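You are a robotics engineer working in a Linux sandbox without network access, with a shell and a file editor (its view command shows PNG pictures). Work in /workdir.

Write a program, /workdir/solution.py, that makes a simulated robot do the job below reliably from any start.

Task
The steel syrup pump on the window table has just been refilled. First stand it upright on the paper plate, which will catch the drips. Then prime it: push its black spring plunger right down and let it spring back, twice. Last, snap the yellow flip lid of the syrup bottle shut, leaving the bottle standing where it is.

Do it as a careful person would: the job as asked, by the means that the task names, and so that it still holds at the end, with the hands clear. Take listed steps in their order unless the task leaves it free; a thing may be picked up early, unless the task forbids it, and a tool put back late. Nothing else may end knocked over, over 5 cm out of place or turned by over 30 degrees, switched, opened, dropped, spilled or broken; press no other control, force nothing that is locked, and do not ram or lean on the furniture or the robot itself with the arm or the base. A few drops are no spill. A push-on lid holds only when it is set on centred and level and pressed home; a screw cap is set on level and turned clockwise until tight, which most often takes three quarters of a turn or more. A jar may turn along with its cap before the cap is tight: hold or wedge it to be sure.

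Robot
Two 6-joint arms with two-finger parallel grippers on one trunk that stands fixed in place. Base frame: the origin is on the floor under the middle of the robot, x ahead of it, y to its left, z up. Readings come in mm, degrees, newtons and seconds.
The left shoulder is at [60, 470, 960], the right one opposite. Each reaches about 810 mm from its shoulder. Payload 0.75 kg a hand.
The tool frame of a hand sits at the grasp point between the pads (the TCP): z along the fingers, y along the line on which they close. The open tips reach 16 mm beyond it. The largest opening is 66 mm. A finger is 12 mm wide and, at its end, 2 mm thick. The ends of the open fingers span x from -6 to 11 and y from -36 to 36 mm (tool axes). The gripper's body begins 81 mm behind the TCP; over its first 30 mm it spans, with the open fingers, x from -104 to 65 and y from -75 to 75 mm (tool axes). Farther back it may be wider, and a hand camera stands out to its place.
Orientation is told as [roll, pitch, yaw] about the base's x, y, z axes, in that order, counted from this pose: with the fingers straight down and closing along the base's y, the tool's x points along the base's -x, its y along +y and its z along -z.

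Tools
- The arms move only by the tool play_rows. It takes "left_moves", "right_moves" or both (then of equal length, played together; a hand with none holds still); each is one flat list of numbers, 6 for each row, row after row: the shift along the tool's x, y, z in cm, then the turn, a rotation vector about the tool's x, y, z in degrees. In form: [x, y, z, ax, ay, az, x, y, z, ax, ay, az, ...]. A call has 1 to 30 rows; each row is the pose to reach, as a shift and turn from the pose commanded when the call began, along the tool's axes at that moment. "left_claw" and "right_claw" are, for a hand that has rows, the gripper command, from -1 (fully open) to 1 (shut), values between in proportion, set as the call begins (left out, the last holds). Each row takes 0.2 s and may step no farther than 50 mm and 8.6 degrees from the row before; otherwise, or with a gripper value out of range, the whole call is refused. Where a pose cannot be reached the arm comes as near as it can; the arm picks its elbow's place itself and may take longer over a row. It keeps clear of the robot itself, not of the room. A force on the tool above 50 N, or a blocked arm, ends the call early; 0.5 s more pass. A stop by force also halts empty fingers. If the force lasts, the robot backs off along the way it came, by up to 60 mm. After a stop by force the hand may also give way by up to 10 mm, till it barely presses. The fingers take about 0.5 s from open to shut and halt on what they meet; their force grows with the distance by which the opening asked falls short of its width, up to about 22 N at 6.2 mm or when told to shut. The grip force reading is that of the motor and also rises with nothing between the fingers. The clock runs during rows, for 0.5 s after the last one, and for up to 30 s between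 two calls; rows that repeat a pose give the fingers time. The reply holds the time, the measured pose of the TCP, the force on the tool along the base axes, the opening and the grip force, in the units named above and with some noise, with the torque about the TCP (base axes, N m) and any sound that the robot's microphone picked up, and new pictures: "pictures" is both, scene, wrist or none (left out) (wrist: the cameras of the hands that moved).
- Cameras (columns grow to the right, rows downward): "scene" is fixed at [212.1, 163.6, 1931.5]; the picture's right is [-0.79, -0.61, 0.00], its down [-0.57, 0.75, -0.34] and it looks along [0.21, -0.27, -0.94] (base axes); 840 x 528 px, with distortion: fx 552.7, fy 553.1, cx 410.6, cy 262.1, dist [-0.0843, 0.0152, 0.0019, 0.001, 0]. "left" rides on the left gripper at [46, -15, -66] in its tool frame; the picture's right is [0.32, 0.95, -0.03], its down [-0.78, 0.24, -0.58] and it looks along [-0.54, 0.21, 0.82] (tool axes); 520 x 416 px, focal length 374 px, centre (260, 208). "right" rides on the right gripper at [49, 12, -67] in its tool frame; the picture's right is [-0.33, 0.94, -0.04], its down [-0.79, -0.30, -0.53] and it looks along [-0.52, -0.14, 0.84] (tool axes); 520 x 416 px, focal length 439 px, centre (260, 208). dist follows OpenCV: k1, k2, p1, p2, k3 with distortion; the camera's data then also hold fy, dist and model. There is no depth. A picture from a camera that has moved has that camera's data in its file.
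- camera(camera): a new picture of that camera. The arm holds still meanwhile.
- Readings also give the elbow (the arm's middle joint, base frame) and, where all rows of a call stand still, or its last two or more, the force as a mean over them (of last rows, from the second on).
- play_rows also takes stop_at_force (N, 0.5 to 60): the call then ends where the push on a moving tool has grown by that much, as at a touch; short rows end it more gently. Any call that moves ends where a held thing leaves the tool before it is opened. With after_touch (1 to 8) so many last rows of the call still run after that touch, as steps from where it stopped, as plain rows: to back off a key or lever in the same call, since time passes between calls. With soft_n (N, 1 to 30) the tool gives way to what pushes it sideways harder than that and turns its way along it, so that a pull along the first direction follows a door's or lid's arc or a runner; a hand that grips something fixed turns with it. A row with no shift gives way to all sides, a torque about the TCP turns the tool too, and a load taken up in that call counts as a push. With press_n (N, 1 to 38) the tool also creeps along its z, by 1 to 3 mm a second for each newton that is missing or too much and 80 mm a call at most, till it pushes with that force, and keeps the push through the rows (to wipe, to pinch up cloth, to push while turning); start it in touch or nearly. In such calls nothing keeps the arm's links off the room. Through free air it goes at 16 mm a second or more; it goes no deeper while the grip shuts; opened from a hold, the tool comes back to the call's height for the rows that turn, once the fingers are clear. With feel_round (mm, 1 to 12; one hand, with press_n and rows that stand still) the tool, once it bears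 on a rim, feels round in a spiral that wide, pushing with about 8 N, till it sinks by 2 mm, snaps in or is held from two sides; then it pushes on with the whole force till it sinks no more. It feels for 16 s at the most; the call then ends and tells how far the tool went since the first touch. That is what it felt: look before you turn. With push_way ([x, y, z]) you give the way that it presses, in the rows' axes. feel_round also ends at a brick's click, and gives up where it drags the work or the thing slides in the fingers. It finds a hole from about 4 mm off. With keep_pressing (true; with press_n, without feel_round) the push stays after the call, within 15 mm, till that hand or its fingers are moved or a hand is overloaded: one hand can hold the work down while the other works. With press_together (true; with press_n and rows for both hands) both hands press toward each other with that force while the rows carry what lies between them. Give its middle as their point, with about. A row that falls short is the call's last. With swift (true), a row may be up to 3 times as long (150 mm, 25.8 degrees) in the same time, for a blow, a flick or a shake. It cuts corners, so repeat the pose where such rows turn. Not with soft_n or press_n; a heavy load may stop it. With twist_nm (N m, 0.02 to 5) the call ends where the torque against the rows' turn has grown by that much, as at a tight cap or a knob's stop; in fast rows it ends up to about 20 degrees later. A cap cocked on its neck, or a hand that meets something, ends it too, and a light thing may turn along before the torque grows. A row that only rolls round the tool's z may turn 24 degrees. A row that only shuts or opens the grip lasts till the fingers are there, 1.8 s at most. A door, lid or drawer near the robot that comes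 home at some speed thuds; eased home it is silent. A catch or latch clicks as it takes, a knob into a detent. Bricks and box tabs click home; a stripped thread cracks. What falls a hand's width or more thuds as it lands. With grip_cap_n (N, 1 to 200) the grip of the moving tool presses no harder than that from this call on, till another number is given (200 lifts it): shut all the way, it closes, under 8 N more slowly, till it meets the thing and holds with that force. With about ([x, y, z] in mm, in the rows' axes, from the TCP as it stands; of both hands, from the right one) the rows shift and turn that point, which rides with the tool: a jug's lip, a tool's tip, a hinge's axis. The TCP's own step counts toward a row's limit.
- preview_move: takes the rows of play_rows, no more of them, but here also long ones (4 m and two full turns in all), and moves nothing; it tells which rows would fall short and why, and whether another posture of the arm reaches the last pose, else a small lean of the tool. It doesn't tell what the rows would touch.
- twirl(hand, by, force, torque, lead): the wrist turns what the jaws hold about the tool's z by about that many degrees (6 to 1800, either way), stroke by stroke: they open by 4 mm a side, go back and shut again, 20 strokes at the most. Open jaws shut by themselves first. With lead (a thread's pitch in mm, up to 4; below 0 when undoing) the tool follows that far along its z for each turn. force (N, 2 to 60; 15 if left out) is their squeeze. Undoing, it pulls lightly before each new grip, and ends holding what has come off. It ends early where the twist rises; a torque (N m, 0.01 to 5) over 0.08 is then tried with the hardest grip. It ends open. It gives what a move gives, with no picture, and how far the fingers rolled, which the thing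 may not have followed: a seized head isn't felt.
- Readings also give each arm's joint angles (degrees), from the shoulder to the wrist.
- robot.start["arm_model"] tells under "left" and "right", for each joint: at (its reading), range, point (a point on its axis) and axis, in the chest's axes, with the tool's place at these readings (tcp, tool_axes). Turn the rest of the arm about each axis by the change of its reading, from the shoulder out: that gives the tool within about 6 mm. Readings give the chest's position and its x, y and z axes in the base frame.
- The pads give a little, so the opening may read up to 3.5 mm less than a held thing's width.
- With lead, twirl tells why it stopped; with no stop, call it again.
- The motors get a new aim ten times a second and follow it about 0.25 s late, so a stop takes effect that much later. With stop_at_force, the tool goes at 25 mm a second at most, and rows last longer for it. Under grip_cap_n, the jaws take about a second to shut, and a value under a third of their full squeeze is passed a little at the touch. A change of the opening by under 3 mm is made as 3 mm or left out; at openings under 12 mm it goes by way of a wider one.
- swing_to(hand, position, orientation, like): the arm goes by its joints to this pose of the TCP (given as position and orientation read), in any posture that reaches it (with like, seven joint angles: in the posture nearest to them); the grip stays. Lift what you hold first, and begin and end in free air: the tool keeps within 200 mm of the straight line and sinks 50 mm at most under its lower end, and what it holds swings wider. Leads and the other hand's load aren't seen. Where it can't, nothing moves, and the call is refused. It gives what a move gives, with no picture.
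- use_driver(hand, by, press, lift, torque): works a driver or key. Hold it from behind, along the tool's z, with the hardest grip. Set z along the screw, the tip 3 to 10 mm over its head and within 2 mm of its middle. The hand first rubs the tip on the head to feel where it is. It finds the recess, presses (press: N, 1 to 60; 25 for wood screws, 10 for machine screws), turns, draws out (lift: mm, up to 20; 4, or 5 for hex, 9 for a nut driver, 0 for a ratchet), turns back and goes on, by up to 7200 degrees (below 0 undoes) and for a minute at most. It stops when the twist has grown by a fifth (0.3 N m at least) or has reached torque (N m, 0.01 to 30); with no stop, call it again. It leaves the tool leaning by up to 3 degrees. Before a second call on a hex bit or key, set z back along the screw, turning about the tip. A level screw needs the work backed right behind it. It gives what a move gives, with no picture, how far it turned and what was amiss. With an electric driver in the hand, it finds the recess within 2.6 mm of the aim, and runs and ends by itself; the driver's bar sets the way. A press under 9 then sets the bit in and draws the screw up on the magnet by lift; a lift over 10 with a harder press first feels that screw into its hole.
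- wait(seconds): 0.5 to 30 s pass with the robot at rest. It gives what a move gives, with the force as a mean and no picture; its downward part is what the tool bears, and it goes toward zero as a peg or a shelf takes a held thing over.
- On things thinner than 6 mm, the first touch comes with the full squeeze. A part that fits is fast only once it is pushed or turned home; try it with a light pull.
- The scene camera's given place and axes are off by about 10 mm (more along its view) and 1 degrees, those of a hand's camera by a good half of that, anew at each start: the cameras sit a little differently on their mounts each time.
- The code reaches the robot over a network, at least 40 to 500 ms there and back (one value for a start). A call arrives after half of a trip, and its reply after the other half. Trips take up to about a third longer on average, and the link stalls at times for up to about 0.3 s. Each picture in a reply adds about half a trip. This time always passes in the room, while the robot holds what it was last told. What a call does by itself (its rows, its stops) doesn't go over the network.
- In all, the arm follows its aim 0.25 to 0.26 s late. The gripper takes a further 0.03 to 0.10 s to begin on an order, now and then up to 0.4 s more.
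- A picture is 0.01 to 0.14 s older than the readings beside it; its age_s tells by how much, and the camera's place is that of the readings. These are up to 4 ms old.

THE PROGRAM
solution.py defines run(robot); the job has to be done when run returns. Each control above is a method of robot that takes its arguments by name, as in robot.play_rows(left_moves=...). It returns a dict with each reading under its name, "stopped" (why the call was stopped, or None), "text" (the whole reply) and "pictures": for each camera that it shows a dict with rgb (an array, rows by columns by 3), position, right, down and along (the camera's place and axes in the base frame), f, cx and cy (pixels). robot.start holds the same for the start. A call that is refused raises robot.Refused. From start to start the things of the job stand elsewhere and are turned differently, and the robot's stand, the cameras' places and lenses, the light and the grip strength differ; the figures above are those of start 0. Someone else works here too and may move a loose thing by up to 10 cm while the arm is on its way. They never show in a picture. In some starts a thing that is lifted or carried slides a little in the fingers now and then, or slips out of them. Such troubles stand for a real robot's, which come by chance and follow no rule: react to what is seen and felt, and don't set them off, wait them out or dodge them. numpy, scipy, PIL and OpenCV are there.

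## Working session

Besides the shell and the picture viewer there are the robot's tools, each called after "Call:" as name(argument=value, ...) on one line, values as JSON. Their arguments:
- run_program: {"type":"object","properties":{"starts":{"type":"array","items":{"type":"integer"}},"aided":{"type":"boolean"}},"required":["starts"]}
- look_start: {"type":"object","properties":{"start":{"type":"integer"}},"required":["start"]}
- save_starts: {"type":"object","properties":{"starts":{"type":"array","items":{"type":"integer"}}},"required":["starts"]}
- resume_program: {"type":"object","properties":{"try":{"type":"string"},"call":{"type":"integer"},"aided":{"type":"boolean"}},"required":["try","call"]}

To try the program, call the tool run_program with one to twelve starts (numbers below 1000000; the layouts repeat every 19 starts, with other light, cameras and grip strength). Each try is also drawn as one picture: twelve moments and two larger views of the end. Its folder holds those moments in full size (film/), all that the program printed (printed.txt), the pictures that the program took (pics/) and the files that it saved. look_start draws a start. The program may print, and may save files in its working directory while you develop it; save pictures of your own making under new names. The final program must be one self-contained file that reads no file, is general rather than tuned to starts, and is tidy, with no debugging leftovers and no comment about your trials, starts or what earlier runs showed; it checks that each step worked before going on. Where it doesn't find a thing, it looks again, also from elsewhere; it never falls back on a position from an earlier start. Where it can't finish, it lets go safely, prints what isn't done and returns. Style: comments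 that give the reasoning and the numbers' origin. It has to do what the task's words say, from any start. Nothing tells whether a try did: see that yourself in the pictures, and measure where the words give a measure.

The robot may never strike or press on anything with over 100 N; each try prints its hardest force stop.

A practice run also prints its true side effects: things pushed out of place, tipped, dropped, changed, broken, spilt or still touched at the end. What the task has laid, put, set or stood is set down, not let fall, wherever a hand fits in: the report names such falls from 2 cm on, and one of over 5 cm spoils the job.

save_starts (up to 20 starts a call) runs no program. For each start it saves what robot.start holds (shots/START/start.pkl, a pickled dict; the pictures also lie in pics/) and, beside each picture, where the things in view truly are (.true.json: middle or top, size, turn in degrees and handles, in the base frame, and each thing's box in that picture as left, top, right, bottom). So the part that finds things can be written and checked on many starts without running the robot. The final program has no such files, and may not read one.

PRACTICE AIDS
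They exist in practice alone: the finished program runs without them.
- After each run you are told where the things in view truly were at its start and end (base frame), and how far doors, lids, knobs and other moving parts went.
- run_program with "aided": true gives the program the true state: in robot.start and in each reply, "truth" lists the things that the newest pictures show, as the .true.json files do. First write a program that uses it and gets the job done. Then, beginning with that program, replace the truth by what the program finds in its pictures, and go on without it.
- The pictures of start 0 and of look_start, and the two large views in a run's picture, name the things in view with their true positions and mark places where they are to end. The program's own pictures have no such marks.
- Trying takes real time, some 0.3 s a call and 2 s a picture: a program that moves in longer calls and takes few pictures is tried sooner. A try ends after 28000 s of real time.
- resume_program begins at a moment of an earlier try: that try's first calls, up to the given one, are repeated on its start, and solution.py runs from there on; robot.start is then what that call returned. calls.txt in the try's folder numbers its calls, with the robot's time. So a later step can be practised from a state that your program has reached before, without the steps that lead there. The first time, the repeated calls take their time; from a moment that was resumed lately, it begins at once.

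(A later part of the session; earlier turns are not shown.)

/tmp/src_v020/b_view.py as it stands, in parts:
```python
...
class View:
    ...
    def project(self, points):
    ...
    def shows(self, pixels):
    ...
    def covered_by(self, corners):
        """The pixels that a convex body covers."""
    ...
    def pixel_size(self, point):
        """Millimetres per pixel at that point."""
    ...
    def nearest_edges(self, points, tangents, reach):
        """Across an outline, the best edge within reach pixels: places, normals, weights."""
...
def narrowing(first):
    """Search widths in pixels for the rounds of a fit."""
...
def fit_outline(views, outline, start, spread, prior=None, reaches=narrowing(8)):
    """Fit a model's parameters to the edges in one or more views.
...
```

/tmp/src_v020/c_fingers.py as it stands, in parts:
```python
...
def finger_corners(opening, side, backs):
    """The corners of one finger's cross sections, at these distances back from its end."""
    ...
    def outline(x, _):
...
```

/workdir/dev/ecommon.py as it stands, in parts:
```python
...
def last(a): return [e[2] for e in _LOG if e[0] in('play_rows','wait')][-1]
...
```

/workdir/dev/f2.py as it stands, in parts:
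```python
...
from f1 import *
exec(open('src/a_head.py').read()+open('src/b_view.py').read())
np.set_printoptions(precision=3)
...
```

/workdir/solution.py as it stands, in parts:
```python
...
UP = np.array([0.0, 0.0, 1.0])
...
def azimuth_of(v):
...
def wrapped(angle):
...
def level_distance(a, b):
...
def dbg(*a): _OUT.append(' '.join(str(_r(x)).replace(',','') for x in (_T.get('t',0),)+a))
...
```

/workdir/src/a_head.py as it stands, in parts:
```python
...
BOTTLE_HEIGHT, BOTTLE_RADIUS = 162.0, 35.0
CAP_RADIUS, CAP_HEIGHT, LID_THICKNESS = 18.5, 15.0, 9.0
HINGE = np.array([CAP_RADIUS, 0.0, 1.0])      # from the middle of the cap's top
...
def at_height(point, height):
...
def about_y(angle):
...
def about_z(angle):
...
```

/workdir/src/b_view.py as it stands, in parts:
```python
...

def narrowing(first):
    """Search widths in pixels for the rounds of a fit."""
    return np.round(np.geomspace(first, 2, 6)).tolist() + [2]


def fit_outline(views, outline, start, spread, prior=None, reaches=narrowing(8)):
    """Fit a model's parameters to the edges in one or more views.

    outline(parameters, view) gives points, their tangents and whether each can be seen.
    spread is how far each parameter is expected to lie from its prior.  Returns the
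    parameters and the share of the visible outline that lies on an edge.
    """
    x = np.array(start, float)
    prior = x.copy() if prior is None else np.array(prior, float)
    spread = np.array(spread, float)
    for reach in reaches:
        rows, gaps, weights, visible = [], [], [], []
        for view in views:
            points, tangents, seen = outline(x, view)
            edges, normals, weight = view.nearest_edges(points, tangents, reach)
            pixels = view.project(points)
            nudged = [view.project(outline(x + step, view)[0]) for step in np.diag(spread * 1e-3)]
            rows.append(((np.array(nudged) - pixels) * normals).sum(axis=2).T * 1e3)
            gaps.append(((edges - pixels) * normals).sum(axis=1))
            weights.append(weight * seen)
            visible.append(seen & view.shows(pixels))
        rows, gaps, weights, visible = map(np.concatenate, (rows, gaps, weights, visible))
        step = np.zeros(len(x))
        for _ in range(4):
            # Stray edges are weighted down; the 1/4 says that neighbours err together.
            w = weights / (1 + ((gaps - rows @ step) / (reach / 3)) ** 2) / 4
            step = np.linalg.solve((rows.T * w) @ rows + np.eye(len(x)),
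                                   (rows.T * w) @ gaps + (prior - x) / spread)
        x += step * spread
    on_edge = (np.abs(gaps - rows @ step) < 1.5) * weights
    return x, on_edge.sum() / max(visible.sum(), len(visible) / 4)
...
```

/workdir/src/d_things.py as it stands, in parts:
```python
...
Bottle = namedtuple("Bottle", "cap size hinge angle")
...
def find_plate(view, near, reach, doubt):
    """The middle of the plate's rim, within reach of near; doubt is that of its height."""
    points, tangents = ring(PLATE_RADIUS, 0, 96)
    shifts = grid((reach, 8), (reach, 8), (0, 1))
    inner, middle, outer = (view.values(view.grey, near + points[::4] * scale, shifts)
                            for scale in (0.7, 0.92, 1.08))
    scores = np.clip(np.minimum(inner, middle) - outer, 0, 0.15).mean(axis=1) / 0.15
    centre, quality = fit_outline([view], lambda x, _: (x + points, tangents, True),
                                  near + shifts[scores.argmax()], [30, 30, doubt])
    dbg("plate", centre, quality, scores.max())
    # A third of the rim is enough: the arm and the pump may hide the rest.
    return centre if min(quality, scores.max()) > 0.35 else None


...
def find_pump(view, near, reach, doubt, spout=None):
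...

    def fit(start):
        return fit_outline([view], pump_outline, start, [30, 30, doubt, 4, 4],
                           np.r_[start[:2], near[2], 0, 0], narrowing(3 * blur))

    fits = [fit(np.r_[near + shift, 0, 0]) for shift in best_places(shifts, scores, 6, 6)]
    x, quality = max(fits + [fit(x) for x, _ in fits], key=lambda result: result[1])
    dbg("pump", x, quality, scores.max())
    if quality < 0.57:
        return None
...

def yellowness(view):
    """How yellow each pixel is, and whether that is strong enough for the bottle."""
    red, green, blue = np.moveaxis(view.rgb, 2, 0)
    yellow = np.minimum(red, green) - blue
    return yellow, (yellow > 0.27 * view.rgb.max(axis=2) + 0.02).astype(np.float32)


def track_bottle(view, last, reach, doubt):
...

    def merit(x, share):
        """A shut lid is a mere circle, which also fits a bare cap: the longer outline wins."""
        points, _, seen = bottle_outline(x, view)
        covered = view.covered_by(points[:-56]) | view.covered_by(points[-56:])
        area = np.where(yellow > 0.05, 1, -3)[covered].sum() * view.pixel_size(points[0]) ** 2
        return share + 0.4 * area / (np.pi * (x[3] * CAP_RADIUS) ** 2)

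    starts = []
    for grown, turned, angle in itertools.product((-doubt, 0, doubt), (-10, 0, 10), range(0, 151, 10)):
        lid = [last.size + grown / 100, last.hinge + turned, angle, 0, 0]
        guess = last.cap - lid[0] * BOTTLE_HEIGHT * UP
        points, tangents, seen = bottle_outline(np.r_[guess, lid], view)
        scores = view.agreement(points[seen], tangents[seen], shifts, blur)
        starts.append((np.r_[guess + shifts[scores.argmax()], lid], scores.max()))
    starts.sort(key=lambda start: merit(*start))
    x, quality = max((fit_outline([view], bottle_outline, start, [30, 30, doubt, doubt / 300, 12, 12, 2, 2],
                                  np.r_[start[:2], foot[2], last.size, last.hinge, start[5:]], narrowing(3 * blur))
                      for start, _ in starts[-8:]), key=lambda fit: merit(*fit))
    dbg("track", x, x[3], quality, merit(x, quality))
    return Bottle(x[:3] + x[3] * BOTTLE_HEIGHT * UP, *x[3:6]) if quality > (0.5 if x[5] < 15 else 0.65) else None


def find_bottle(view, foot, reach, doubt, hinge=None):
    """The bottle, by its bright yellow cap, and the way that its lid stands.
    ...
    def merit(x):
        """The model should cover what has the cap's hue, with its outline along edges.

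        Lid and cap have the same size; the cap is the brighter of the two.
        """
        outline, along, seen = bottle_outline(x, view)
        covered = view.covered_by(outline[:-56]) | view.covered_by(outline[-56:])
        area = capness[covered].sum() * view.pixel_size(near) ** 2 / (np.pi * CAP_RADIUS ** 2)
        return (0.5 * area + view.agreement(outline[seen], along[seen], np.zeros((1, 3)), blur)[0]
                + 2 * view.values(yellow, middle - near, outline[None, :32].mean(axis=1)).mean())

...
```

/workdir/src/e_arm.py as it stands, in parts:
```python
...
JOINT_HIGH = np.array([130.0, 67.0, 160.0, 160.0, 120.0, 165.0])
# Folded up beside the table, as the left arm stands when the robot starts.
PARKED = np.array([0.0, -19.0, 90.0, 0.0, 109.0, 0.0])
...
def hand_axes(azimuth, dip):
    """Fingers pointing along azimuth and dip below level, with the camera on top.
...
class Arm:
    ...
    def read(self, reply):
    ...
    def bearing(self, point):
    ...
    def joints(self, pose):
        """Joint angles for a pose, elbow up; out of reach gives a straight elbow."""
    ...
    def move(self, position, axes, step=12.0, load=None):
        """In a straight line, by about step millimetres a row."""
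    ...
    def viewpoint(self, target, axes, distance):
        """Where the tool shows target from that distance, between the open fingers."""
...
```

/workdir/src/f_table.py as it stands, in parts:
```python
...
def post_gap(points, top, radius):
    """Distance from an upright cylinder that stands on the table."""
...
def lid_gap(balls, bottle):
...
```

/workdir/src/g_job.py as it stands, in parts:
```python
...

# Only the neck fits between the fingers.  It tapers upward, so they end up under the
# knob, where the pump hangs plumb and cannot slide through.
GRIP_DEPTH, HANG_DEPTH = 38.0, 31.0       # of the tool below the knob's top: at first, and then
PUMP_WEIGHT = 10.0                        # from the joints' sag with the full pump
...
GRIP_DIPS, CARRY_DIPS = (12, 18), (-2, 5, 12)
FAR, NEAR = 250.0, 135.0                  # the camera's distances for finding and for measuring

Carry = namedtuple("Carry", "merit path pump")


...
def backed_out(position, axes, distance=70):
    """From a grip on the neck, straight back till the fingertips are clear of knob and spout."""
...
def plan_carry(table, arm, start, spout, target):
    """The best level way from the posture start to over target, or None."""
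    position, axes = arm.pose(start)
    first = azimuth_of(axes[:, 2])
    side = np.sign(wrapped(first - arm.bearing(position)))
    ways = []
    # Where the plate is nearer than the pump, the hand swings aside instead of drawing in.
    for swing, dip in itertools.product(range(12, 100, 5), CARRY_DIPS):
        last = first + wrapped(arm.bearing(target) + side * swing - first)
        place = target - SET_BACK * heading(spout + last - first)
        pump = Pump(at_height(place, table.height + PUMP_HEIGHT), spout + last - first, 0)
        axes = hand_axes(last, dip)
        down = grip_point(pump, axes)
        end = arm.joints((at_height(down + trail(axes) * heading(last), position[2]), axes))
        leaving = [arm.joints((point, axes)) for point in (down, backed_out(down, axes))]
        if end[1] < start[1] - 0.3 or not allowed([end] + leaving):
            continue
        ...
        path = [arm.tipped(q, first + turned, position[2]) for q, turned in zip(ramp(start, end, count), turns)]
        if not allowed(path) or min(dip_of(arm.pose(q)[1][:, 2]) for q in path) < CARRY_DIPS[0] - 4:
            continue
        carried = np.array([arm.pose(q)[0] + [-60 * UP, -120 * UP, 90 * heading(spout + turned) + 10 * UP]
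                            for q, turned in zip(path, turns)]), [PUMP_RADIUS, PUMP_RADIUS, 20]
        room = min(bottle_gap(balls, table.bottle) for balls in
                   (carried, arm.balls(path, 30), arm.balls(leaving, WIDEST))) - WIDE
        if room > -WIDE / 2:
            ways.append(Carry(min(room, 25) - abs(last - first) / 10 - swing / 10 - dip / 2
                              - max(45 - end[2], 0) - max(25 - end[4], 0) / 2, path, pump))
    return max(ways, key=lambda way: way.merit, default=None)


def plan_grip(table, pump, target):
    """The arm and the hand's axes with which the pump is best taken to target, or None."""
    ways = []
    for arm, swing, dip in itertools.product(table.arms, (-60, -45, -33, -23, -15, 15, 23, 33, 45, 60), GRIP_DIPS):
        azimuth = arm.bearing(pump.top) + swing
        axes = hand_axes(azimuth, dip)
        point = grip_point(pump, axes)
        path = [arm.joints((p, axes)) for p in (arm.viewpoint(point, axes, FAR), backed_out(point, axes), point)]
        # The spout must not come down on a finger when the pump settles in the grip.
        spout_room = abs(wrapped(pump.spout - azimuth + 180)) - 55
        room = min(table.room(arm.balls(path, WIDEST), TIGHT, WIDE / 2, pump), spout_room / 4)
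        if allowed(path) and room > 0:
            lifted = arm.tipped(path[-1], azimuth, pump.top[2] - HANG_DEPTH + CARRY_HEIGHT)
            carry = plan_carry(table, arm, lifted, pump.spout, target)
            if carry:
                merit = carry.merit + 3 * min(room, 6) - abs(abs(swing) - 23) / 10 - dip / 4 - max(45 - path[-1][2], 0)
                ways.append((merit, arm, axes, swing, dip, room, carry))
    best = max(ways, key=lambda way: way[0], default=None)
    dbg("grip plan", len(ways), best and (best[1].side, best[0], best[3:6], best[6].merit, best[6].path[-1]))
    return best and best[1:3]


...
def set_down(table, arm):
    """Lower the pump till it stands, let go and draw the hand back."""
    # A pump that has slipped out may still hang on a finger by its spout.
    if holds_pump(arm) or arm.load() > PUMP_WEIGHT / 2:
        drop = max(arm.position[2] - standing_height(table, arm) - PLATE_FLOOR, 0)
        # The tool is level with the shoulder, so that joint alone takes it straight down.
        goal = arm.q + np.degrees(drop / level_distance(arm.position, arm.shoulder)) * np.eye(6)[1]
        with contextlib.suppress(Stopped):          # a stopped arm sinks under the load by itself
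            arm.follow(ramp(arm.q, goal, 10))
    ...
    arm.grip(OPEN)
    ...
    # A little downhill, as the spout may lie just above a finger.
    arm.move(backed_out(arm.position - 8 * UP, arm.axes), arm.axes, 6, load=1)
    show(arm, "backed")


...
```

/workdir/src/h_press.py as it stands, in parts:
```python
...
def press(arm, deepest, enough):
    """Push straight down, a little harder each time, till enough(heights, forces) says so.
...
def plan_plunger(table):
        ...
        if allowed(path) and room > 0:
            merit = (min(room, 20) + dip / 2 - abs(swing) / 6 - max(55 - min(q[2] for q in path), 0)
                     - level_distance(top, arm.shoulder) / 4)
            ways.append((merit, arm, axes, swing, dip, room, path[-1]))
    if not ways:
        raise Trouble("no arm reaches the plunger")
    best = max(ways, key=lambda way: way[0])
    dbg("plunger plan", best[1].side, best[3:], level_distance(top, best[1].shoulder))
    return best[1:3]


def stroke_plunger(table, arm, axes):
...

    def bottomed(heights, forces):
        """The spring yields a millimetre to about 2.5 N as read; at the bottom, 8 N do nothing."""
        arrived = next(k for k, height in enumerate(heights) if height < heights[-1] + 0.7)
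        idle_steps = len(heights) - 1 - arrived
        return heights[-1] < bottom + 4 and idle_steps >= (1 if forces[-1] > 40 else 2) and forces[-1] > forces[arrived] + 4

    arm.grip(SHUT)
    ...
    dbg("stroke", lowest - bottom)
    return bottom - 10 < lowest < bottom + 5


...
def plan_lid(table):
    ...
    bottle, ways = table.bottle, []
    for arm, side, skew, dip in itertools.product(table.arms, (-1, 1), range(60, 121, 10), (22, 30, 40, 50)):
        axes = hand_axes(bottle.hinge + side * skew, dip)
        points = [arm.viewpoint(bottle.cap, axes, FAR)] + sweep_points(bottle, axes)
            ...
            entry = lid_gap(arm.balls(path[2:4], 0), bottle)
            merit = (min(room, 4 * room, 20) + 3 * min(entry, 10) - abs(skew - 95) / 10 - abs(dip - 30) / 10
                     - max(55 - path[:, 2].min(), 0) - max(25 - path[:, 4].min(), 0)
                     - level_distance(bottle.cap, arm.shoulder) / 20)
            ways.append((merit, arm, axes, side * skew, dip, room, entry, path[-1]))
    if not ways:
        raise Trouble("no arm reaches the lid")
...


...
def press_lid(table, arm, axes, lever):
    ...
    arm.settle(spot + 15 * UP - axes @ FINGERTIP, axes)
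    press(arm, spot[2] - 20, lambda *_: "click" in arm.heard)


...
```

```bash
cd /workdir && python dev/sum.py 029 | cut -c1-170; python dev/b1.py 029; echo; grep -E "TROUBLE|on plate|plan|bottle" runs/029_start44/dbg.txt | cut -c1-130 | head -16
```

```text
029_start38 carry r h31-43 tilt3 F35 e2.3 rel2>1 err [3 2] arm [6 1] out77 seen21/80 | | l-100 (121 0.89) | l-90 (123 0.88) (124 0.89) fold4/0 F3 (1 0.67) q0.77
      13.4 TROUBLE fake [94.8 -14.4 0.0] [73.4 3.8 0.0]
029_start40 carry l h32-44 tilt2 F35 e3.0 rel3>1 err [0 0] arm [6 0] out77 seen22/78 | | l-90 (10 0.58) | l-90 (119 0.95) (120 0.97) fold4/0 F5 (-3 0.85) F11 tilt0 d2 (-8
      14.4 TROUBLE fake [29.5 -80.9 0.0] [-93.8 7.0 0.0]
      106.6 TROUBLE the bottle is not where it was seen
029_start41 carry l h30-44 tilt2 F35 e3.5 rel3>2 err [-3 -3] arm [7 1] out75 seen24/76 | | l-90 (134 0.85) (132 0.90) fold5/0 F6 (-2 0.78) F11 tilt0 d2 (-8 0.68) q0.63
      14.6 TROUBLE fake [41.5 70.4 0.0] [93.1 -28.1 0.0]
      118.4 TROUBLE no arm reaches the lid
029_start42 carry -rl h35-45 tilt4 F31 e2.9 rel4>2 rel2>1 err [-7 -4] arm [ 7 -1] out70 seen31/70 | | l-100 (137 0.98) | l-100 (136 0.95) (140 0.93) fold5/0 F5 (0 0.90) F
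      16.4 TROUBLE fake [5.0 85.8 0.0] [-31.7 -72.1 0.0]
029_start44 carry r h35-46 tilt2 F39 e2.5 rel0>0 err [ 1 -2] arm [5 0] out78 seen23/78 | | l-90 (126 0.88) | l-90 (126 0.91) (126 0.87) fold10/0 F3 (8 0.87) F9 tilt0 d0 (
      28.1 TROUBLE fake [81.5 8.9 0.0] [57.7 66.2 0.0]
029_start46 carry r h34-48 tilt4 F38 e2.5 rel4>2 err [-7 -1] arm [6 1] out70 seen30/70 | | l-100 (137 0.90) | l-100 (133 0.91) (138 0.95) fold5/0 F-5 (-2 0.91) F39 tilt1 
      22.8 TROUBLE fake [-87.0 -33.4 0.0] [22.7 88.2 0.0]
29_38 r rose 0 0 -0 -9 went 3 68 drag 0 | 29_40 l rose 0 1 1 -5 went 6 68 drag 0 | 29_41 l rose 0 -1 1 5 went 1 69 drag 6 | 29_42 r rose 0 0 1 -5 went 6 67 drag 0 | 29_42 l rose -1 -1 -0 2 went 5 68 drag 0 | 29_44 r rose 1 1 1 -9 went 3 68 drag 0 | 29_46 r rose -1 -1 0 -7 went 7 67 drag 0 | 
28.1 TROUBLE fake [81.5 8.9 0.0] [57.7 66.2 0.0]
28.1 bottle [397.9 101.8 760.4 1.0 -5.1 128.7 -0.3 -0.2] 0.96 2.06
28.1 on plate 258.92 161.7
28.1 grip plan 20 ['right' 39.48 [23 12 7.74] 24.48 [32.4 53.2 56.1 140.0 27.0 37.4]]
37.4 bottle [398.0 101.7 760.4 1.0 -5.2 128.5 -0.3 -0.2] 0.96 2.23
72.0 bottle [396.5 108.0 775.3 1.0 -5.3 128.4 -0.3 -0.2] 0.95 2.26
92.4 bottle [396.7 107.7 775.3 1.0 -5.6 128.1 -0.3 -0.2] 0.94 2.29
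103.7 bottle [396.5 107.9 775.3 1.0 -5.1 128.4 -0.2 -0.2] 0.94 2.27
133.2 bottle [396.5 107.9 775.3 1.0 -4.7 128.4 -0.2 -0.2] 0.94 2.26
133.2 on plate 22.81 77.8
133.2 bottle [396.4 107.9 775.2 1.0 -4.7 128.2 -0.2 -0.2] 0.94 2.26
133.2 on plate 22.76 77.84
133.2 lid plan left [-90 30 66.53 10.56 [-15.1 20.6 99.4 -67.4 67.3 -67.4]]
143.3 lid plan left [-90 30 56.56 11.2 [-26.7 19.0 105.0 -73.3 57.7 -66.5]]
222.8 bottle [395.9 105.1 775.2 1.0 -9.6 29.1 0.6 -0.4] 0.66 2.09
222.8 on plate 22.73 77.88
```

```bash
cd /workdir && python - <<'E'
def sub(f,a,b):
    s=open(f).read(); assert s.count(a)==1,(f,a,s.count(a)); open(f,'w').write(s.replace(a,b))
g='src/g_job.py'; h='src/h_press.py'
sub(g,'arm.move(backed_out(arm.position - 8 * UP, arm.axes), arm.axes, 6, load=1)','arm.move(backed_out(arm.position - 10 * UP, arm.axes), arm.axes, 6, load=0)')
sub(g,'''# Only the neck fits between the fingers.  It tapers upward, so they end up under the
# knob, where the pump hangs plumb and cannot slide through.
''','''# Only the neck fits between the fingers.  It tapers upward, so they end up at its top,
# where the knob rests on them and the pump hangs about plumb.
''')
sub(g,'''                merit = carry.merit + 3 * min(room, 6) - abs(abs(swing) - 23) / 10 - dip / 4 - max(45 - path[-1][2], 0)
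                ways.append((merit, arm, axes, swing, dip, room, carry))
    best = max(ways, key=lambda way: way[0], default=None)
    dbg("grip plan", len(ways), best and (best[1].side, best[0], best[3:6], best[6].merit, best[6].path[-1]))
    return best and best[1:3]
''','''                merit = (carry.merit + 3 * min(room, 6) - abs(abs(swing) - 23) / 10 - dip / 4
                         - max(45 - path[-1][2], 0))
                ways.append((merit, (arm, axes)))
    dbg("grip plan", len(ways), ways and best_of(ways)[0].side and [best_of(ways)[0].side])
    return best_of(ways)
''')
sub(g,'''            ways.append(Carry(min(room, 25) - abs(last - first) / 10 - swing / 10 - dip / 2
                              - max(45 - end[2], 0) - max(25 - end[4], 0) / 2, path, pump))
''','''            merit = (min(room, 25) - abs(last - first) / 10 - swing / 10 - dip / 2
                     - max(45 - end[2], 0) - max(25 - end[4], 0) / 2)
            ways.append(Carry(merit, path, pump))
''')
sub(g,'''Carry = namedtuple("Carry", "merit path pump")
''','''# A plan's merit is its room to spare in mm, less points for swinging or dipping the hand
# and for an elbow (third joint) or a wrist (fifth) that comes near to straight.
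Carry = namedtuple("Carry", "merit path pump")


def best_of(ways):
    """The plan of the highest merit among (merit, plan) pairs, or None."""
    return max(ways, key=lambda way: way[0])[1] if ways else None
''')
sub(h,'''            ways.append((merit, arm, axes, swing, dip, room, path[-1]))
''','''            ways.append((merit, (arm, axes)))
''')
sub(h,'''    best = max(ways, key=lambda way: way[0])
    dbg("plunger plan", best[1].side, best[3:], level_distance(top, best[1].shoulder))
    return best[1:3]
''','''    dbg("plunger plan", best_of(ways)[0].side, level_distance(top, best_of(ways)[0].shoulder))
    return best_of(ways)
''')
sub(h,'''            ways.append((merit, arm, axes, side * skew, dip, room, entry, path[-1]))
''','''            ways.append((merit, (arm, axes)))
''')
sub(h,'''    best = max(ways, key=lambda way: way[0])
    dbg("lid plan", best[1].side, best[3:])
    return best[1:3]
''','''    dbg("lid plan", best_of(ways)[0].side, wrapped(azimuth_of(best_of(ways)[1][:, 2]) - bottle.hinge))
    return best_of(ways)
''')
sub(h,'''    for arm, side, skew, dip in itertools.product(table.arms, (-1, 1), range(60, 121, 10), (22, 30, 40, 50)):
        axes = hand_axes(bottle.hinge + side * skew, dip)''','''    for arm, side, swing, dip in itertools.product(table.arms, (-1, 1), range(60, 121, 10), (22, 30, 40, 50)):
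        axes = hand_axes(bottle.hinge + side * swing, dip)''')
sub(h,'abs(skew - 95)','abs(swing - 95)')
sub(h,'''        """The spring yields a millimetre to about 2.5 N as read; at the bottom, 8 N do nothing."""
        arrived = next(k for k, height in enumerate(heights) if height < heights[-1] + 0.7)
        idle_steps = len(heights) - 1 - arrived
        return heights[-1] < bottom + 4 and idle_steps >= (1 if forces[-1] > 40 else 2) and forces[-1] > forces[arrived] + 4
''','''        """The spring yields over a millimetre a step; at the bottom only the force grows.

        Friction may swallow one step, so it takes two, unless the robot's limit is near.
        """
        arrived = next(k for k, height in enumerate(heights) if height < heights[-1] + 0.7)
        idle_steps = len(heights) - 1 - arrived
        return (heights[-1] < bottom + 4 and forces[-1] > forces[arrived] + 4
                and idle_steps >= (1 if forces[-1] > 40 else 2))
''')
sub(h,'''    return bottom - 10 < lowest < bottom + 5
''','''    # Deeper than the plunger goes, the fingertip must have slid off the knob.
    return bottom - 10 < lowest < bottom + 5
''')
sub(h,'''    press(arm, spot[2] - 20, lambda *_: "click" in arm.heard)
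''','''    # A fingertip that slides off has to stop short of the bottle's shoulder, 24 mm down.
    press(arm, spot[2] - 20, lambda *_: "click" in arm.heard)
''')
sub('src/e_arm.py','# Folded up beside the table, as the left arm stands when the robot starts.','# Folded up, with the hand high and out of the scene camera\'s way.')
E
cat > dev/final.py <<'E'
import glob,re,ast
s=''.join(open(f).read() for f in sorted(glob.glob('/workdir/src/*.py')))
s=''.join(l for l in s.splitlines(True) if not re.match(r'\s*(dbg|show|keep)\(',l)).rstrip()+'\n'
t=ast.parse(s); open('/workdir/solution.py','w').write(s)
names=re.findall(r'[A-Za-z_]\w*',s)
for n in ast.walk(t):
    for x in ([n.name] if isinstance(n,(ast.FunctionDef,ast.ClassDef)) else [n.id] if isinstance(n,ast.Name) and isinstance(n.ctx,ast.Store) else []):
        if names.count(x)<2: print('unused',x)
print(len(s.splitlines()),'lines; longest',max(map(len,s.splitlines())),[i+1 for i,l in enumerate(s.splitlines()) if len(l)>115], re.findall(r'dbg|show\(|keep\(|truth',s))
E
python dev/final.py
```

```text
1376 lines; longest 117 [818, 845] []
```

```bash
cd /workdir && sed -n '818p;845p' solution.py; awk 'length>112{print FILENAME":"FNR": "$0}' src/*.py | grep -v -E "dbg\(|show\("
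```

```text
                and level_distance(self.pump.top, pump.top) < 10 and abs(wrapped(self.pump.spout - pump.spout)) < 15)
                found = find_bottle(view, at_height(near, self.height), reach, 3, self.bottle and self.bottle.hinge)
src/d_things.py:172:                                   np.r_[start[:2], foot[2], last.size, last.hinge, start[5:]], narrowing(3 * blur))
src/d_things.py:175:     return Bottle(x[:3] + x[3] * BOTTLE_HEIGHT * UP, *x[3:6]) if quality > (0.5 if x[5] < 15 else 0.65) else None
src/e_arm.py:124:         fingers = np.concatenate([finger_corners(opening, side, (0, 12, 24, 36, 50, 70, 95)) for side in (-1, 1)])
src/f_table.py:41:     local = HINGE + ((centres - bottle.cap) @ about_z(bottle.hinge) / bottle.size - HINGE) @ about_y(bottle.angle)
src/f_table.py:48:     return min((post_gap(centres, bottle.cap, BOTTLE_RADIUS * bottle.size) - radii).min(), lid_gap(balls, bottle))
src/f_table.py:75:                 and level_distance(self.pump.top, pump.top) < 10 and abs(wrapped(self.pump.spout - pump.spout)) < 15)
src/f_table.py:103:                 found = find_bottle(view, at_height(near, self.height), reach, 3, self.bottle and self.bottle.hinge)
src/g_job.py:77:     for arm, swing, dip in itertools.product(table.arms, (-60, -45, -33, -23, -15, 15, 23, 33, 45, 60), GRIP_DIPS):
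src/g_job.py:81:         path = [arm.joints((p, axes)) for p in (arm.viewpoint(point, axes, FAR), backed_out(point, axes), point)]
src/h_press.py:34:     for arm, swing, dip in itertools.product(table.arms, (-60, -45, -30, -18, 18, 30, 45, 60), (24, 30, 38, 48)):
```

```bash
cd /workdir && python - <<'E'
def sub(f,a,b):
    s=open(f).read(); assert s.count(a)==1,(f,a,s.count(a)); open(f,'w').write(s.replace(a,b))
d='src/d_things.py'; e='src/e_arm.py'; f='src/f_table.py'; g='src/g_job.py'; h='src/h_press.py'
sub(d,'''    starts = []
    for grown, turned, angle in''','''    def fit(start):
        prior = np.r_[start[:2], foot[2], last.size, last.hinge, start[5:]]
        # The foot is some 300 mm from the camera, so size and height count about equally.
        spread = [30, 30, doubt, doubt / 300, 12, 12, 2, 2]
        return fit_outline([view], bottle_outline, start, spread, prior, narrowing(3 * blur))

    starts = []
    for grown, turned, angle in''')
sub(d,'''    x, quality = max((fit_outline([view], bottle_outline, start, [30, 30, doubt, doubt / 300, 12, 12, 2, 2],
                                  np.r_[start[:2], foot[2], last.size, last.hinge, start[5:]], narrowing(3 * blur))
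                      for start, _ in starts[-8:]), key=lambda fit: merit(*fit))
''','''    x, quality = max((fit(start) for start, _ in starts[-8:]), key=lambda result: merit(*result))
''')
sub(d,'''    return Bottle(x[:3] + x[3] * BOTTLE_HEIGHT * UP, *x[3:6]) if quality > (0.5 if x[5] < 15 else 0.65) else None
''','''    if quality < (0.5 if x[5] < 15 else 0.65):        # the seam under a shut lid hardly shows
        return None
    return Bottle(x[:3] + x[3] * BOTTLE_HEIGHT * UP, *x[3:6])
''')
sub(d,'''        covered = view.covered_by(points[:-56]) | view.covered_by(points[-56:])
        area = np.where(yellow > 0.05, 1, -3)[covered].sum() * view.pixel_size(points[0]) ** 2
''','''        area = np.where(yellow > 0.05, 1, -3)[cap_and_lid(view, points)].sum() * view.pixel_size(points[0]) ** 2
''')
sub(d,'''        covered = view.covered_by(outline[:-56]) | view.covered_by(outline[-56:])
        area = capness[covered].sum() * view.pixel_size(near) ** 2 / (np.pi * CAP_RADIUS ** 2)
''','''        area = capness[cap_and_lid(view, outline)].sum() * (view.pixel_size(near) / CAP_RADIUS) ** 2 / np.pi
''')
sub(d,'''def yellowness(view):''','''def cap_and_lid(view, outline):
    """The pixels inside the bottle's outline, whose last two rings of 28 points are the lid."""
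    return view.covered_by(outline[:-56]) | view.covered_by(outline[-56:])


def yellowness(view):''')
sub(e,'''        fingers = np.concatenate([finger_corners(opening, side, (0, 12, 24, 36, 50, 70, 95)) for side in (-1, 1)])
''','''        sections = (0, 12, 24, 36, 50, 70, 95)
        fingers = np.concatenate([finger_corners(opening, side, sections) for side in (-1, 1)])
''')
sub(f,'''    local = HINGE + ((centres - bottle.cap) @ about_z(bottle.hinge) / bottle.size - HINGE) @ about_y(bottle.angle)
''','''    local = (centres - bottle.cap) @ about_z(bottle.hinge) / bottle.size
    local = HINGE + (local - HINGE) @ about_y(bottle.angle)
''')
sub(f,'''    return min((post_gap(centres, bottle.cap, BOTTLE_RADIUS * bottle.size) - radii).min(), lid_gap(balls, bottle))
''','''    body_gap = (post_gap(centres, bottle.cap, BOTTLE_RADIUS * bottle.size) - radii).min()
    return min(body_gap, lid_gap(balls, bottle))
''')
sub(f,'''                and level_distance(self.pump.top, pump.top) < 10 and abs(wrapped(self.pump.spout - pump.spout)) < 15)
''','''                and level_distance(self.pump.top, pump.top) < 10
                and abs(wrapped(self.pump.spout - pump.spout)) < 15)
''')
sub(f,'''                found = find_bottle(view, at_height(near, self.height), reach, 3, self.bottle and self.bottle.hinge)
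''','''                hinge = self.bottle and self.bottle.hinge
                found = find_bottle(view, at_height(near, self.height), reach, 3, hinge)
''')
sub(g,'''    ways = []
    for arm, swing, dip in itertools.product(table.arms, (-60, -45, -33, -23, -15, 15, 23, 33, 45, 60), GRIP_DIPS):
        azimuth = arm.bearing(pump.top) + swing
''','''    ways = []
    for arm, side, swing, dip in itertools.product(table.arms, (-1, 1), (15, 23, 33, 45, 60), GRIP_DIPS):
        azimuth = arm.bearing(pump.top) + side * swing
''')
sub(g,'abs(abs(swing) - 23)','abs(swing - 23)')
sub(g,'''        path = [arm.joints((p, axes)) for p in (arm.viewpoint(point, axes, FAR), backed_out(point, axes), point)]
''','''        points = [arm.viewpoint(point, axes, FAR), backed_out(point, axes), point]
        path = [arm.joints((p, axes)) for p in points]
''')
sub(h,'''    for arm, swing, dip in itertools.product(table.arms, (-60, -45, -30, -18, 18, 30, 45, 60), (24, 30, 38, 48)):
        axes = hand_axes(arm.bearing(top) + swing, dip)''','''    for arm, side, swing, dip in itertools.product(table.arms, (-1, 1), (18, 30, 45, 60), (24, 30, 38, 48)):
        axes = hand_axes(arm.bearing(top) + side * swing, dip)''')
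sub(h,'dip / 2 - abs(swing) / 6','dip / 2 - swing / 6')
# fit_outline is only ever given one view
b='src/b_view.py'
sub(b,'''def fit_outline(views, outline, start, spread, prior=None, reaches=narrowing(8)):
    """Fit a model's parameters to the edges in one or more views.

    outline(parameters, view) gives points, their tangents and whether each can be seen.
    spread is how far each parameter is expected to lie from its prior.  Returns the
    parameters and the share of the visible outline that lies on an edge.
    """''','''def fit_outline(view, outline, start, spread, prior=None, first_reach=8):
    """Fit a model's parameters to a view's edges, searching fewer pixels wide each round.

    outline(parameters, view) gives points, their tangents and whether each can be seen.
    spread is how far each parameter is expected to lie from its prior.  Returns the
    parameters and the share of the visible outline that lies on an edge.
    """''')
sub(b,'''def narrowing(first):
    """Search widths in pixels for the rounds of a fit."""
    return np.round(np.geomspace(first, 2, 6)).tolist() + [2]


''','')
sub(b,'''    for reach in reaches:
        rows, gaps, weights, visible = [], [], [], []
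        for view in views:
            points, tangents, seen = outline(x, view)
            edges, normals, weight = view.nearest_edges(points, tangents, reach)
            pixels = view.project(points)
            nudged = [view.project(outline(x + step, view)[0]) for step in np.diag(spread * 1e-3)]
            rows.append(((np.array(nudged) - pixels) * normals).sum(axis=2).T * 1e3)
            gaps.append(((edges - pixels) * normals).sum(axis=1))
            weights.append(weight * seen)
            visible.append(seen & view.shows(pixels))
        rows, gaps, weights, visible = map(np.concatenate, (rows, gaps, weights, visible))
''','''    for reach in np.round(np.geomspace(first_reach, 2, 6)).tolist() + [2]:
        points, tangents, seen = outline(x, view)
        edges, normals, weights = view.nearest_edges(points, tangents, reach)
        pixels = view.project(points)
        nudged = [view.project(outline(x + step, view)[0]) for step in np.diag(spread * 1e-3)]
        rows = ((np.array(nudged) - pixels) * normals).sum(axis=2).T * 1e3
        gaps = ((edges - pixels) * normals).sum(axis=1)
        weights, visible = weights * seen, seen & view.shows(pixels)
''')
import glob
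for p in glob.glob('src/*.py'):
    s=open(p).read(); open(p,'w').write(s.replace('fit_outline([view],','fit_outline(view,').replace('narrowing(3 * blur)','3 * blur'))
E
python dev/final.py; python dev/p1.py 2>&1 | tail -3; python dev/v11.py | tail -1; python dev/v6.py 027_start1 | head -3
```

```text
1382 lines; longest 112 [] []
    d=DBG[-1]; print(s,d[1],d[2][0][0],np.array(d[2][2]),q,c.path[-1],round(c.merit),'dip',round(dip_of(a.pose(c.path[-1])[1][:,2])),round(wrapped(c.pump.spout)),end=' ')
                                                ~~~~^^^
IndexError: list index out of range
70 ratio 1.0070349724861796 0.02214666363346792
0 3 mean [-11.  -5.   0.   1.   0.   1.  85.] std [ 3. 27.  4.  4.  1.  2.  3.] minq 81.0
1 2 mean [-10.   4.   4.  -0.   2.   4.  80.] std [ 4. 16.  4.  5.  0.  2.  1.] minq 79.0
2 3 mean [-8.  5.  0. -1. -1. -4. 72.] std [1. 7. 4. 5. 1. 2. 7.] minq 67.0
```

Call:
run_program(starts=[200,201,202,203,204,205,206,207,208,209,210,211])

```text
start 200: the program ran to its end; ended at 302 s after 146 calls; force stops 0; side effects: none; picture: runs/030_start200/film.png
truly, at the start (base frame, mm): maple syrup pump middle [269.0, -948.0, 863.0], turned 118.0 degrees; paper plate middle [449.0, -851.0, 773.0], turned -136.0 degrees; maple syrup pump head middle [289.0, -938.0, 987.0], slid to -0.0 (shut 0.0, open 13.0); cane syrup bottle flip lid middle [410.0, -657.0, 950.0], turned to 109.6 degrees (shut 0.0, open 150.0)
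truly, at the end (base frame, mm): maple syrup pump middle [426.0, -872.0, 870.0], turned 134.0 degrees; paper plate middle [449.0, -853.0, 773.0], turned -135.0 degrees; maple syrup pump head middle [442.0, -857.0, 994.0], slid to -0.0 (shut 0.0, open 13.0); cane syrup bottle flip lid middle [392.0, -634.0, 936.0], turned to -0.0 degrees (shut 0.0, open 150.0); cane syrup bottle middle [392.0, -635.0, 847.0], turned -141.0 degrees
truly, parts that move: maple syrup pump head slides from 0 (shut) to 13 (open) mm: -0 at the start, -0 to 13 on the way, -0 at the end; cane syrup bottle flip lid turns from 0 (shut) to 150 (open) degrees: 109.6 at the start, -0 to 109.6 on the way, -0 at the end

start 201: the program ran to its end; ended at 263 s after 123 calls; force stops 0; side effects: none; picture: runs/030_start201/film.png
truly, at the start (base frame, mm): maple syrup pump middle [523.0, -259.0, 879.0], turned -125.0 degrees; paper plate middle [553.0, -24.0, 789.0], turned -169.0 degrees; maple syrup pump head middle [505.0, -246.0, 1002.0], slid to -0.0 (shut 0.0, open 13.0); cane syrup bottle flip lid middle [398.0, 54.0, 976.0], turned to 115.6 degrees (shut 0.0, open 150.0); cane syrup bottle middle [365.0, 56.0, 868.0], turned -93.0 degrees
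truly, at the end (base frame, mm): maple syrup pump middle [570.0, -33.0, 886.0], turned -117.0 degrees; paper plate middle [554.0, -24.0, 789.0], turned -169.0 degrees; maple syrup pump head middle [551.0, -23.0, 1009.0], slid to -0.0 (shut 0.0, open 13.0); cane syrup bottle flip lid middle [365.0, 56.0, 962.0], turned to -0.0 degrees (shut 0.0, open 150.0)
truly, parts that move: maple syrup pump head slides from 0 (shut) to 13 (open) mm: -0 at the start, -0 to 13 on the way, -0 at the end; cane syrup bottle flip lid turns from 0 (shut) to 150 (open) degrees: 115.6 at the start, -0 to 115.7 on the way, -0 at the end

start 202: the program ran to its end; ended at 246 s after 120 calls; force stops 0; side effects: none; picture: runs/030_start202/film.png
truly, at the start (base frame, mm): maple syrup pump middle [539.0, -416.0, 863.0], turned 150.0 degrees; paper plate middle [618.0, -212.0, 773.0], turned -34.0 degrees; maple syrup pump head middle [550.0, -397.0, 986.0], slid to -0.0 (shut 0.0, open 13.0); cane syrup bottle flip lid middle [461.0, -104.0, 941.0], turned to 139.8 degrees (shut 0.0, open 150.0); cane syrup bottle middle [425.0, -100.0, 846.0], turned -96.0 degrees
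truly, at the end (base frame, mm): maple syrup pump middle [602.0, -233.0, 870.0], turned 155.0 degrees; paper plate middle [618.0, -211.0, 773.0], turned -33.0 degrees; maple syrup pump head middle [611.0, -213.0, 993.0], slid to -0.0 (shut 0.0, open 13.0); cane syrup bottle flip lid middle [425.0, -100.0, 935.0], turned to -0.0 degrees (shut 0.0, open 150.0)
truly, parts that move: maple syrup pump head slides from 0 (shut) to 13 (open) mm: -0 at the start, -0 to 13 on the way, -0 at the end; cane syrup bottle flip lid turns from 0 (shut) to 150 (open) degrees: 139.8 at the start, -0 to 139.8 on the way, -0 at the end

start 203: the program ran to its end; ended at 257 s after 137 calls; force stops 0; side effects: none; picture: runs/030_start203/film.png
truly, at the start (base frame, mm): maple syrup pump middle [605.0, -370.0, 860.0], turned 83.0 degrees; paper plate middle [672.0, -159.0, 770.0], turned -78.0 degrees; maple syrup pump head middle [627.0, -373.0, 984.0], slid to -0.0 (shut 0.0, open 13.0); cane syrup bottle flip lid middle [520.0, -66.0, 956.0], turned to 116.8 degrees (shut 0.0, open 150.0); cane syrup bottle middle [487.0, -62.0, 849.0], turned -96.0 degrees
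truly, at the end (base frame, mm): maple syrup pump middle [654.0, -153.0, 868.0], turned 88.0 degrees; paper plate middle [672.0, -159.0, 770.0], turned -78.0 degrees; maple syrup pump head middle [676.0, -154.0, 991.0], slid to -0.0 (shut 0.0, open 13.0); cane syrup bottle flip lid middle [487.0, -62.0, 942.0], turned to -0.0 degrees (shut 0.0, open 150.0)
truly, parts that move: maple syrup pump head slides from 0 (shut) to 13 (open) mm: -0 at the start, -0 to 13 on the way, -0 at the end; cane syrup bottle flip lid turns from 0 (shut) to 150 (open) degrees: 116.8 at the start, -0 to 116.9 on the way, -0 at the end

start 204: the program ran to its end; ended at 264 s after 123 calls; force stops 0; side effects: none; picture: runs/030_start204/film.png
truly, at the start (base frame, mm): maple syrup pump middle [514.0, -89.0, 876.0], turned 163.0 degrees; paper plate middle [562.0, 125.0, 786.0], turned -130.0 degrees; maple syrup pump head middle [521.0, -68.0, 1000.0], slid to -0.0 (shut 0.0, open 13.0); cane syrup bottle flip lid middle [392.0, 220.0, 945.0], turned to 143.1 degrees (shut 0.0, open 150.0); cane syrup bottle middle [357.0, 222.0, 856.0], turned -93.0 degrees
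truly, at the end (base frame, mm): maple syrup pump middle [551.0, 101.0, 883.0], turned 161.0 degrees; paper plate middle [562.0, 123.0, 786.0], turned -130.0 degrees; maple syrup pump head middle [558.0, 122.0, 1007.0], slid to -0.0 (shut 0.0, open 13.0); cane syrup bottle flip lid middle [357.0, 222.0, 940.0], turned to 0.0 degrees (shut 0.0, open 150.0); cane syrup bottle middle [357.0, 222.0, 856.0], turned -93.0 degrees
truly, parts that move: maple syrup pump head slides from 0 (shut) to 13 (open) mm: -0 at the start, -0 to 13 on the way, -0 at the end; cane syrup bottle flip lid turns from 0 (shut) to 150 (open) degrees: 143.1 at the start, 0 to 143.1 on the way, 0 at the end

start 205: the program ran to its end; ended at 268 s after 133 calls; force stops 0; side effects: none; picture: runs/030_start205/film.png
truly, at the start (base frame, mm): maple syrup pump middle [509.0, -183.0, 878.0], turned 99.0 degrees; paper plate middle [571.0, 36.0, 788.0], turned -42.0 degrees; maple syrup pump head middle [530.0, -179.0, 1002.0], slid to -0.0 (shut 0.0, open 13.0); cane syrup bottle flip lid middle [415.0, 123.0, 948.0], turned to 123.0 degrees (shut 0.0, open 150.0); cane syrup bottle middle [385.0, 126.0, 856.0], turned -96.0 degrees
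truly, at the end (base frame, mm): maple syrup pump middle [544.0, 29.0, 885.0], turned 102.0 degrees; paper plate middle [570.0, 36.0, 788.0], turned -42.0 degrees; maple syrup pump head middle [566.0, 33.0, 1009.0], slid to -0.0 (shut 0.0, open 13.0); cane syrup bottle flip lid middle [384.0, 126.0, 938.0], turned to -0.0 degrees (shut 0.0, open 150.0)
truly, parts that move: maple syrup pump head slides from 0 (shut) to 13 (open) mm: -0 at the start, -0 to 13 on the way, -0 at the end; cane syrup bottle flip lid turns from 0 (shut) to 150 (open) degrees: 123 at the start, 0 to 123.1 on the way, -0 at the end

start 206: the program ran to its end; ended at 256 s after 127 calls; force stops 0; side effects: none; picture: runs/030_start206/film.png
truly, at the start (base frame, mm): maple syrup pump middle [500.0, -204.0, 873.0], turned -161.0 degrees; paper plate middle [554.0, 42.0, 783.0], turned -59.0 degrees; maple syrup pump head middle [493.0, -184.0, 997.0], slid to -0.0 (shut 0.0, open 13.0); cane syrup bottle flip lid middle [384.0, 115.0, 944.0], turned to 120.0 degrees (shut 0.0, open 150.0); cane syrup bottle middle [354.0, 116.0, 851.0], turned -92.0 degrees
truly, at the end (base frame, mm): maple syrup pump middle [556.0, 13.0, 881.0], turned -159.0 degrees; paper plate middle [554.0, 42.0, 783.0], turned -59.0 degrees; maple syrup pump head middle [548.0, 34.0, 1004.0], slid to -0.0 (shut 0.0, open 13.0); cane syrup bottle flip lid middle [354.0, 116.0, 933.0], turned to -0.0 degrees (shut 0.0, open 150.0)
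truly, parts that move: maple syrup pump head slides from 0 (shut) to 13 (open) mm: -0 at the start, -0 to 13 on the way, -0 at the end; cane syrup bottle flip lid turns from 0 (shut) to 150 (open) degrees: 120 at the start, -0 to 120 on the way, -0 at the end

start 207: the program ran to its end; ended at 327 s after 145 calls; force stops 0; side effects: none; picture: runs/030_start207/film.png
truly, at the start (base frame, mm): maple syrup pump middle [521.0, -203.0, 873.0], turned -92.0 degrees; paper plate middle [578.0, 17.0, 783.0], turned 101.0 degrees; maple syrup pump head middle [499.0, -202.0, 997.0], slid to -0.0 (shut 0.0, open 13.0); cane syrup bottle flip lid middle [411.0, 115.0, 949.0], turned to 116.3 degrees (shut 0.0, open 150.0); cane syrup bottle middle [381.0, 118.0, 853.0], turned -95.0 degrees
truly, at the end (base frame, mm): maple syrup pump middle [603.0, -2.0, 881.0], turned -117.0 degrees; paper plate middle [578.0, 17.0, 783.0], turned 101.0 degrees; maple syrup pump head middle [584.0, 8.0, 1004.0], slid to -0.0 (shut 0.0, open 13.0); cane syrup bottle flip lid middle [381.0, 118.0, 937.0], turned to 0.0 degrees (shut 0.0, open 150.0)
truly, parts that move: maple syrup pump head slides from 0 (shut) to 13 (open) mm: -0 at the start, -0 to 13 on the way, -0 at the end; cane syrup bottle flip lid turns from 0 (shut) to 150 (open) degrees: 116.3 at the start, 0 to 116.3 on the way, 0 at the end
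Trying to snap the bottle's lid shut: the bottle is not where it was seen.

start 208: the program ran to its end; ended at 245 s after 121 calls; force stops 0; side effects: spilled 6 ml or g; something was spilt; picture: runs/030_start208/film.png
truly, at the start (base frame, mm): maple syrup pump middle [518.0, -313.0, 875.0], turned 12.0 degrees; paper plate middle [587.0, -98.0, 785.0], turned 7.0 degrees; maple syrup pump head middle [523.0, -334.0, 999.0], slid to -0.0 (shut 0.0, open 13.0); cane syrup bottle flip lid middle [419.0, -13.0, 946.0], turned to 109.0 degrees (shut 0.0, open 150.0); cane syrup bottle middle [393.0, -11.0, 852.0], turned -95.0 degrees
truly, at the end (base frame, mm): maple syrup pump middle [575.0, -77.0, 882.0], turned 34.0 degrees; paper plate middle [587.0, -98.0, 785.0], turned 7.0 degrees; maple syrup pump head middle [588.0, -95.0, 1006.0], slid to -0.0 (shut 0.0, open 13.0); cane syrup bottle flip lid middle [393.0, -11.0, 933.0], turned to -0.0 degrees (shut 0.0, open 150.0)
truly, parts that move: maple syrup pump head slides from 0 (shut) to 13 (open) mm: -0 at the start, -0 to 13 on the way, -0 at the end; cane syrup bottle flip lid turns from 0 (shut) to 150 (open) degrees: 109 at the start, -0 to 109.1 on the way, -0 at the end
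Trying to snap the bottle's lid shut: the bottle is not where it was seen.
Trying to snap the bottle's lid shut: the bottle is not where it was seen.

start 209: the program ran to its end; ended at 300 s after 131 calls; force stops 0; side effects: none; picture: runs/030_start209/film.png
truly, at the start (base frame, mm): maple syrup pump middle [528.0, -258.0, 873.0], turned 90.0 degrees; paper plate middle [562.0, -27.0, 783.0], turned 119.0 degrees; maple syrup pump head middle [550.0, -258.0, 996.0], slid to -0.0 (shut 0.0, open 13.0); cane syrup bottle flip lid middle [398.0, 43.0, 950.0], turned to 124.0 degrees (shut 0.0, open 150.0); cane syrup bottle middle [366.0, 42.0, 854.0], turned -88.0 degrees
truly, at the end (base frame, mm): maple syrup pump middle [538.0, -30.0, 880.0], turned 97.0 degrees; paper plate middle [562.0, -27.0, 783.0], turned 119.0 degrees; maple syrup pump head middle [560.0, -27.0, 1003.0], slid to -0.0 (shut 0.0, open 13.0); cane syrup bottle flip lid middle [366.0, 42.0, 940.0], turned to -0.0 degrees (shut 0.0, open 150.0)
truly, parts that move: maple syrup pump head slides from 0 (shut) to 13 (open) mm: -0 at the start, -0 to 13 on the way, -0 at the end; cane syrup bottle flip lid turns from 0 (shut) to 150 (open) degrees: 124 at the start, -0 to 124.1 on the way, -0 at the end

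start 210: the program ran to its end; ended at 260 s after 138 calls; force stops 0; side effects: none; picture: runs/030_start210/film.png
truly, at the start (base frame, mm): maple syrup pump middle [527.0, -63.0, 869.0], turned 7.0 degrees; paper plate middle [563.0, 139.0, 779.0], turned 128.0 degrees; maple syrup pump head middle [530.0, -85.0, 992.0], slid to -0.0 (shut 0.0, open 13.0); cane syrup bottle flip lid middle [393.0, 224.0, 943.0], turned to 148.6 degrees (shut 0.0, open 150.0); cane syrup bottle middle [356.0, 223.0, 852.0], turned -88.0 degrees
truly, at the end (base frame, mm): maple syrup pump middle [564.0, 159.0, 876.0], turned -20.0 degrees; paper plate middle [563.0, 139.0, 779.0], turned 128.0 degrees; maple syrup pump head middle [556.0, 138.0, 999.0], slid to -0.0 (shut 0.0, open 13.0); cane syrup bottle flip lid middle [355.0, 222.0, 939.0], turned to -0.0 degrees (shut 0.0, open 150.0); cane syrup bottle middle [356.0, 222.0, 852.0], turned -88.0 degrees
truly, parts that move: maple syrup pump head slides from 0 (shut) to 13 (open) mm: -0 at the start, -0 to 13 on the way, -0 at the end; cane syrup bottle flip lid turns from 0 (shut) to 150 (open) degrees: 148.6 at the start, -0 to 148.7 on the way, -0 at the end

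start 211: the program ran to its end; ended at 246 s after 124 calls; force stops 0; side effects: none; picture: runs/030_start211/film.png
truly, at the start (base frame, mm): maple syrup pump middle [519.0, -45.0, 869.0], turned -44.0 degrees; paper plate middle [570.0, 179.0, 779.0], turned 161.0 degrees; maple syrup pump head middle [504.0, -61.0, 992.0], slid to -0.0 (shut 0.0, open 13.0); cane syrup bottle flip lid middle [407.0, 266.0, 944.0], turned to 120.0 degrees (shut 0.0, open 150.0); cane syrup bottle middle [377.0, 269.0, 848.0], turned -95.0 degrees
truly, at the end (base frame, mm): maple syrup pump middle [588.0, 188.0, 876.0], turned -60.0 degrees; paper plate middle [570.0, 179.0, 779.0], turned 161.0 degrees; maple syrup pump head middle [570.0, 177.0, 999.0], slid to -0.0 (shut 0.0, open 13.0); cane syrup bottle flip lid middle [376.0, 269.0, 933.0], turned to 0.0 degrees (shut 0.0, open 150.0); cane syrup bottle middle [377.0, 269.0, 848.0], turned -95.0 degrees
truly, parts that move: maple syrup pump head slides from 0 (shut) to 13 (open) mm: -0 at the start, -0 to 13 on the way, -0 at the end; cane syrup bottle flip lid turns from 0 (shut) to 150 (open) degrees: 120 at the start, 0 to 120 on the way, 0 at the end
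```

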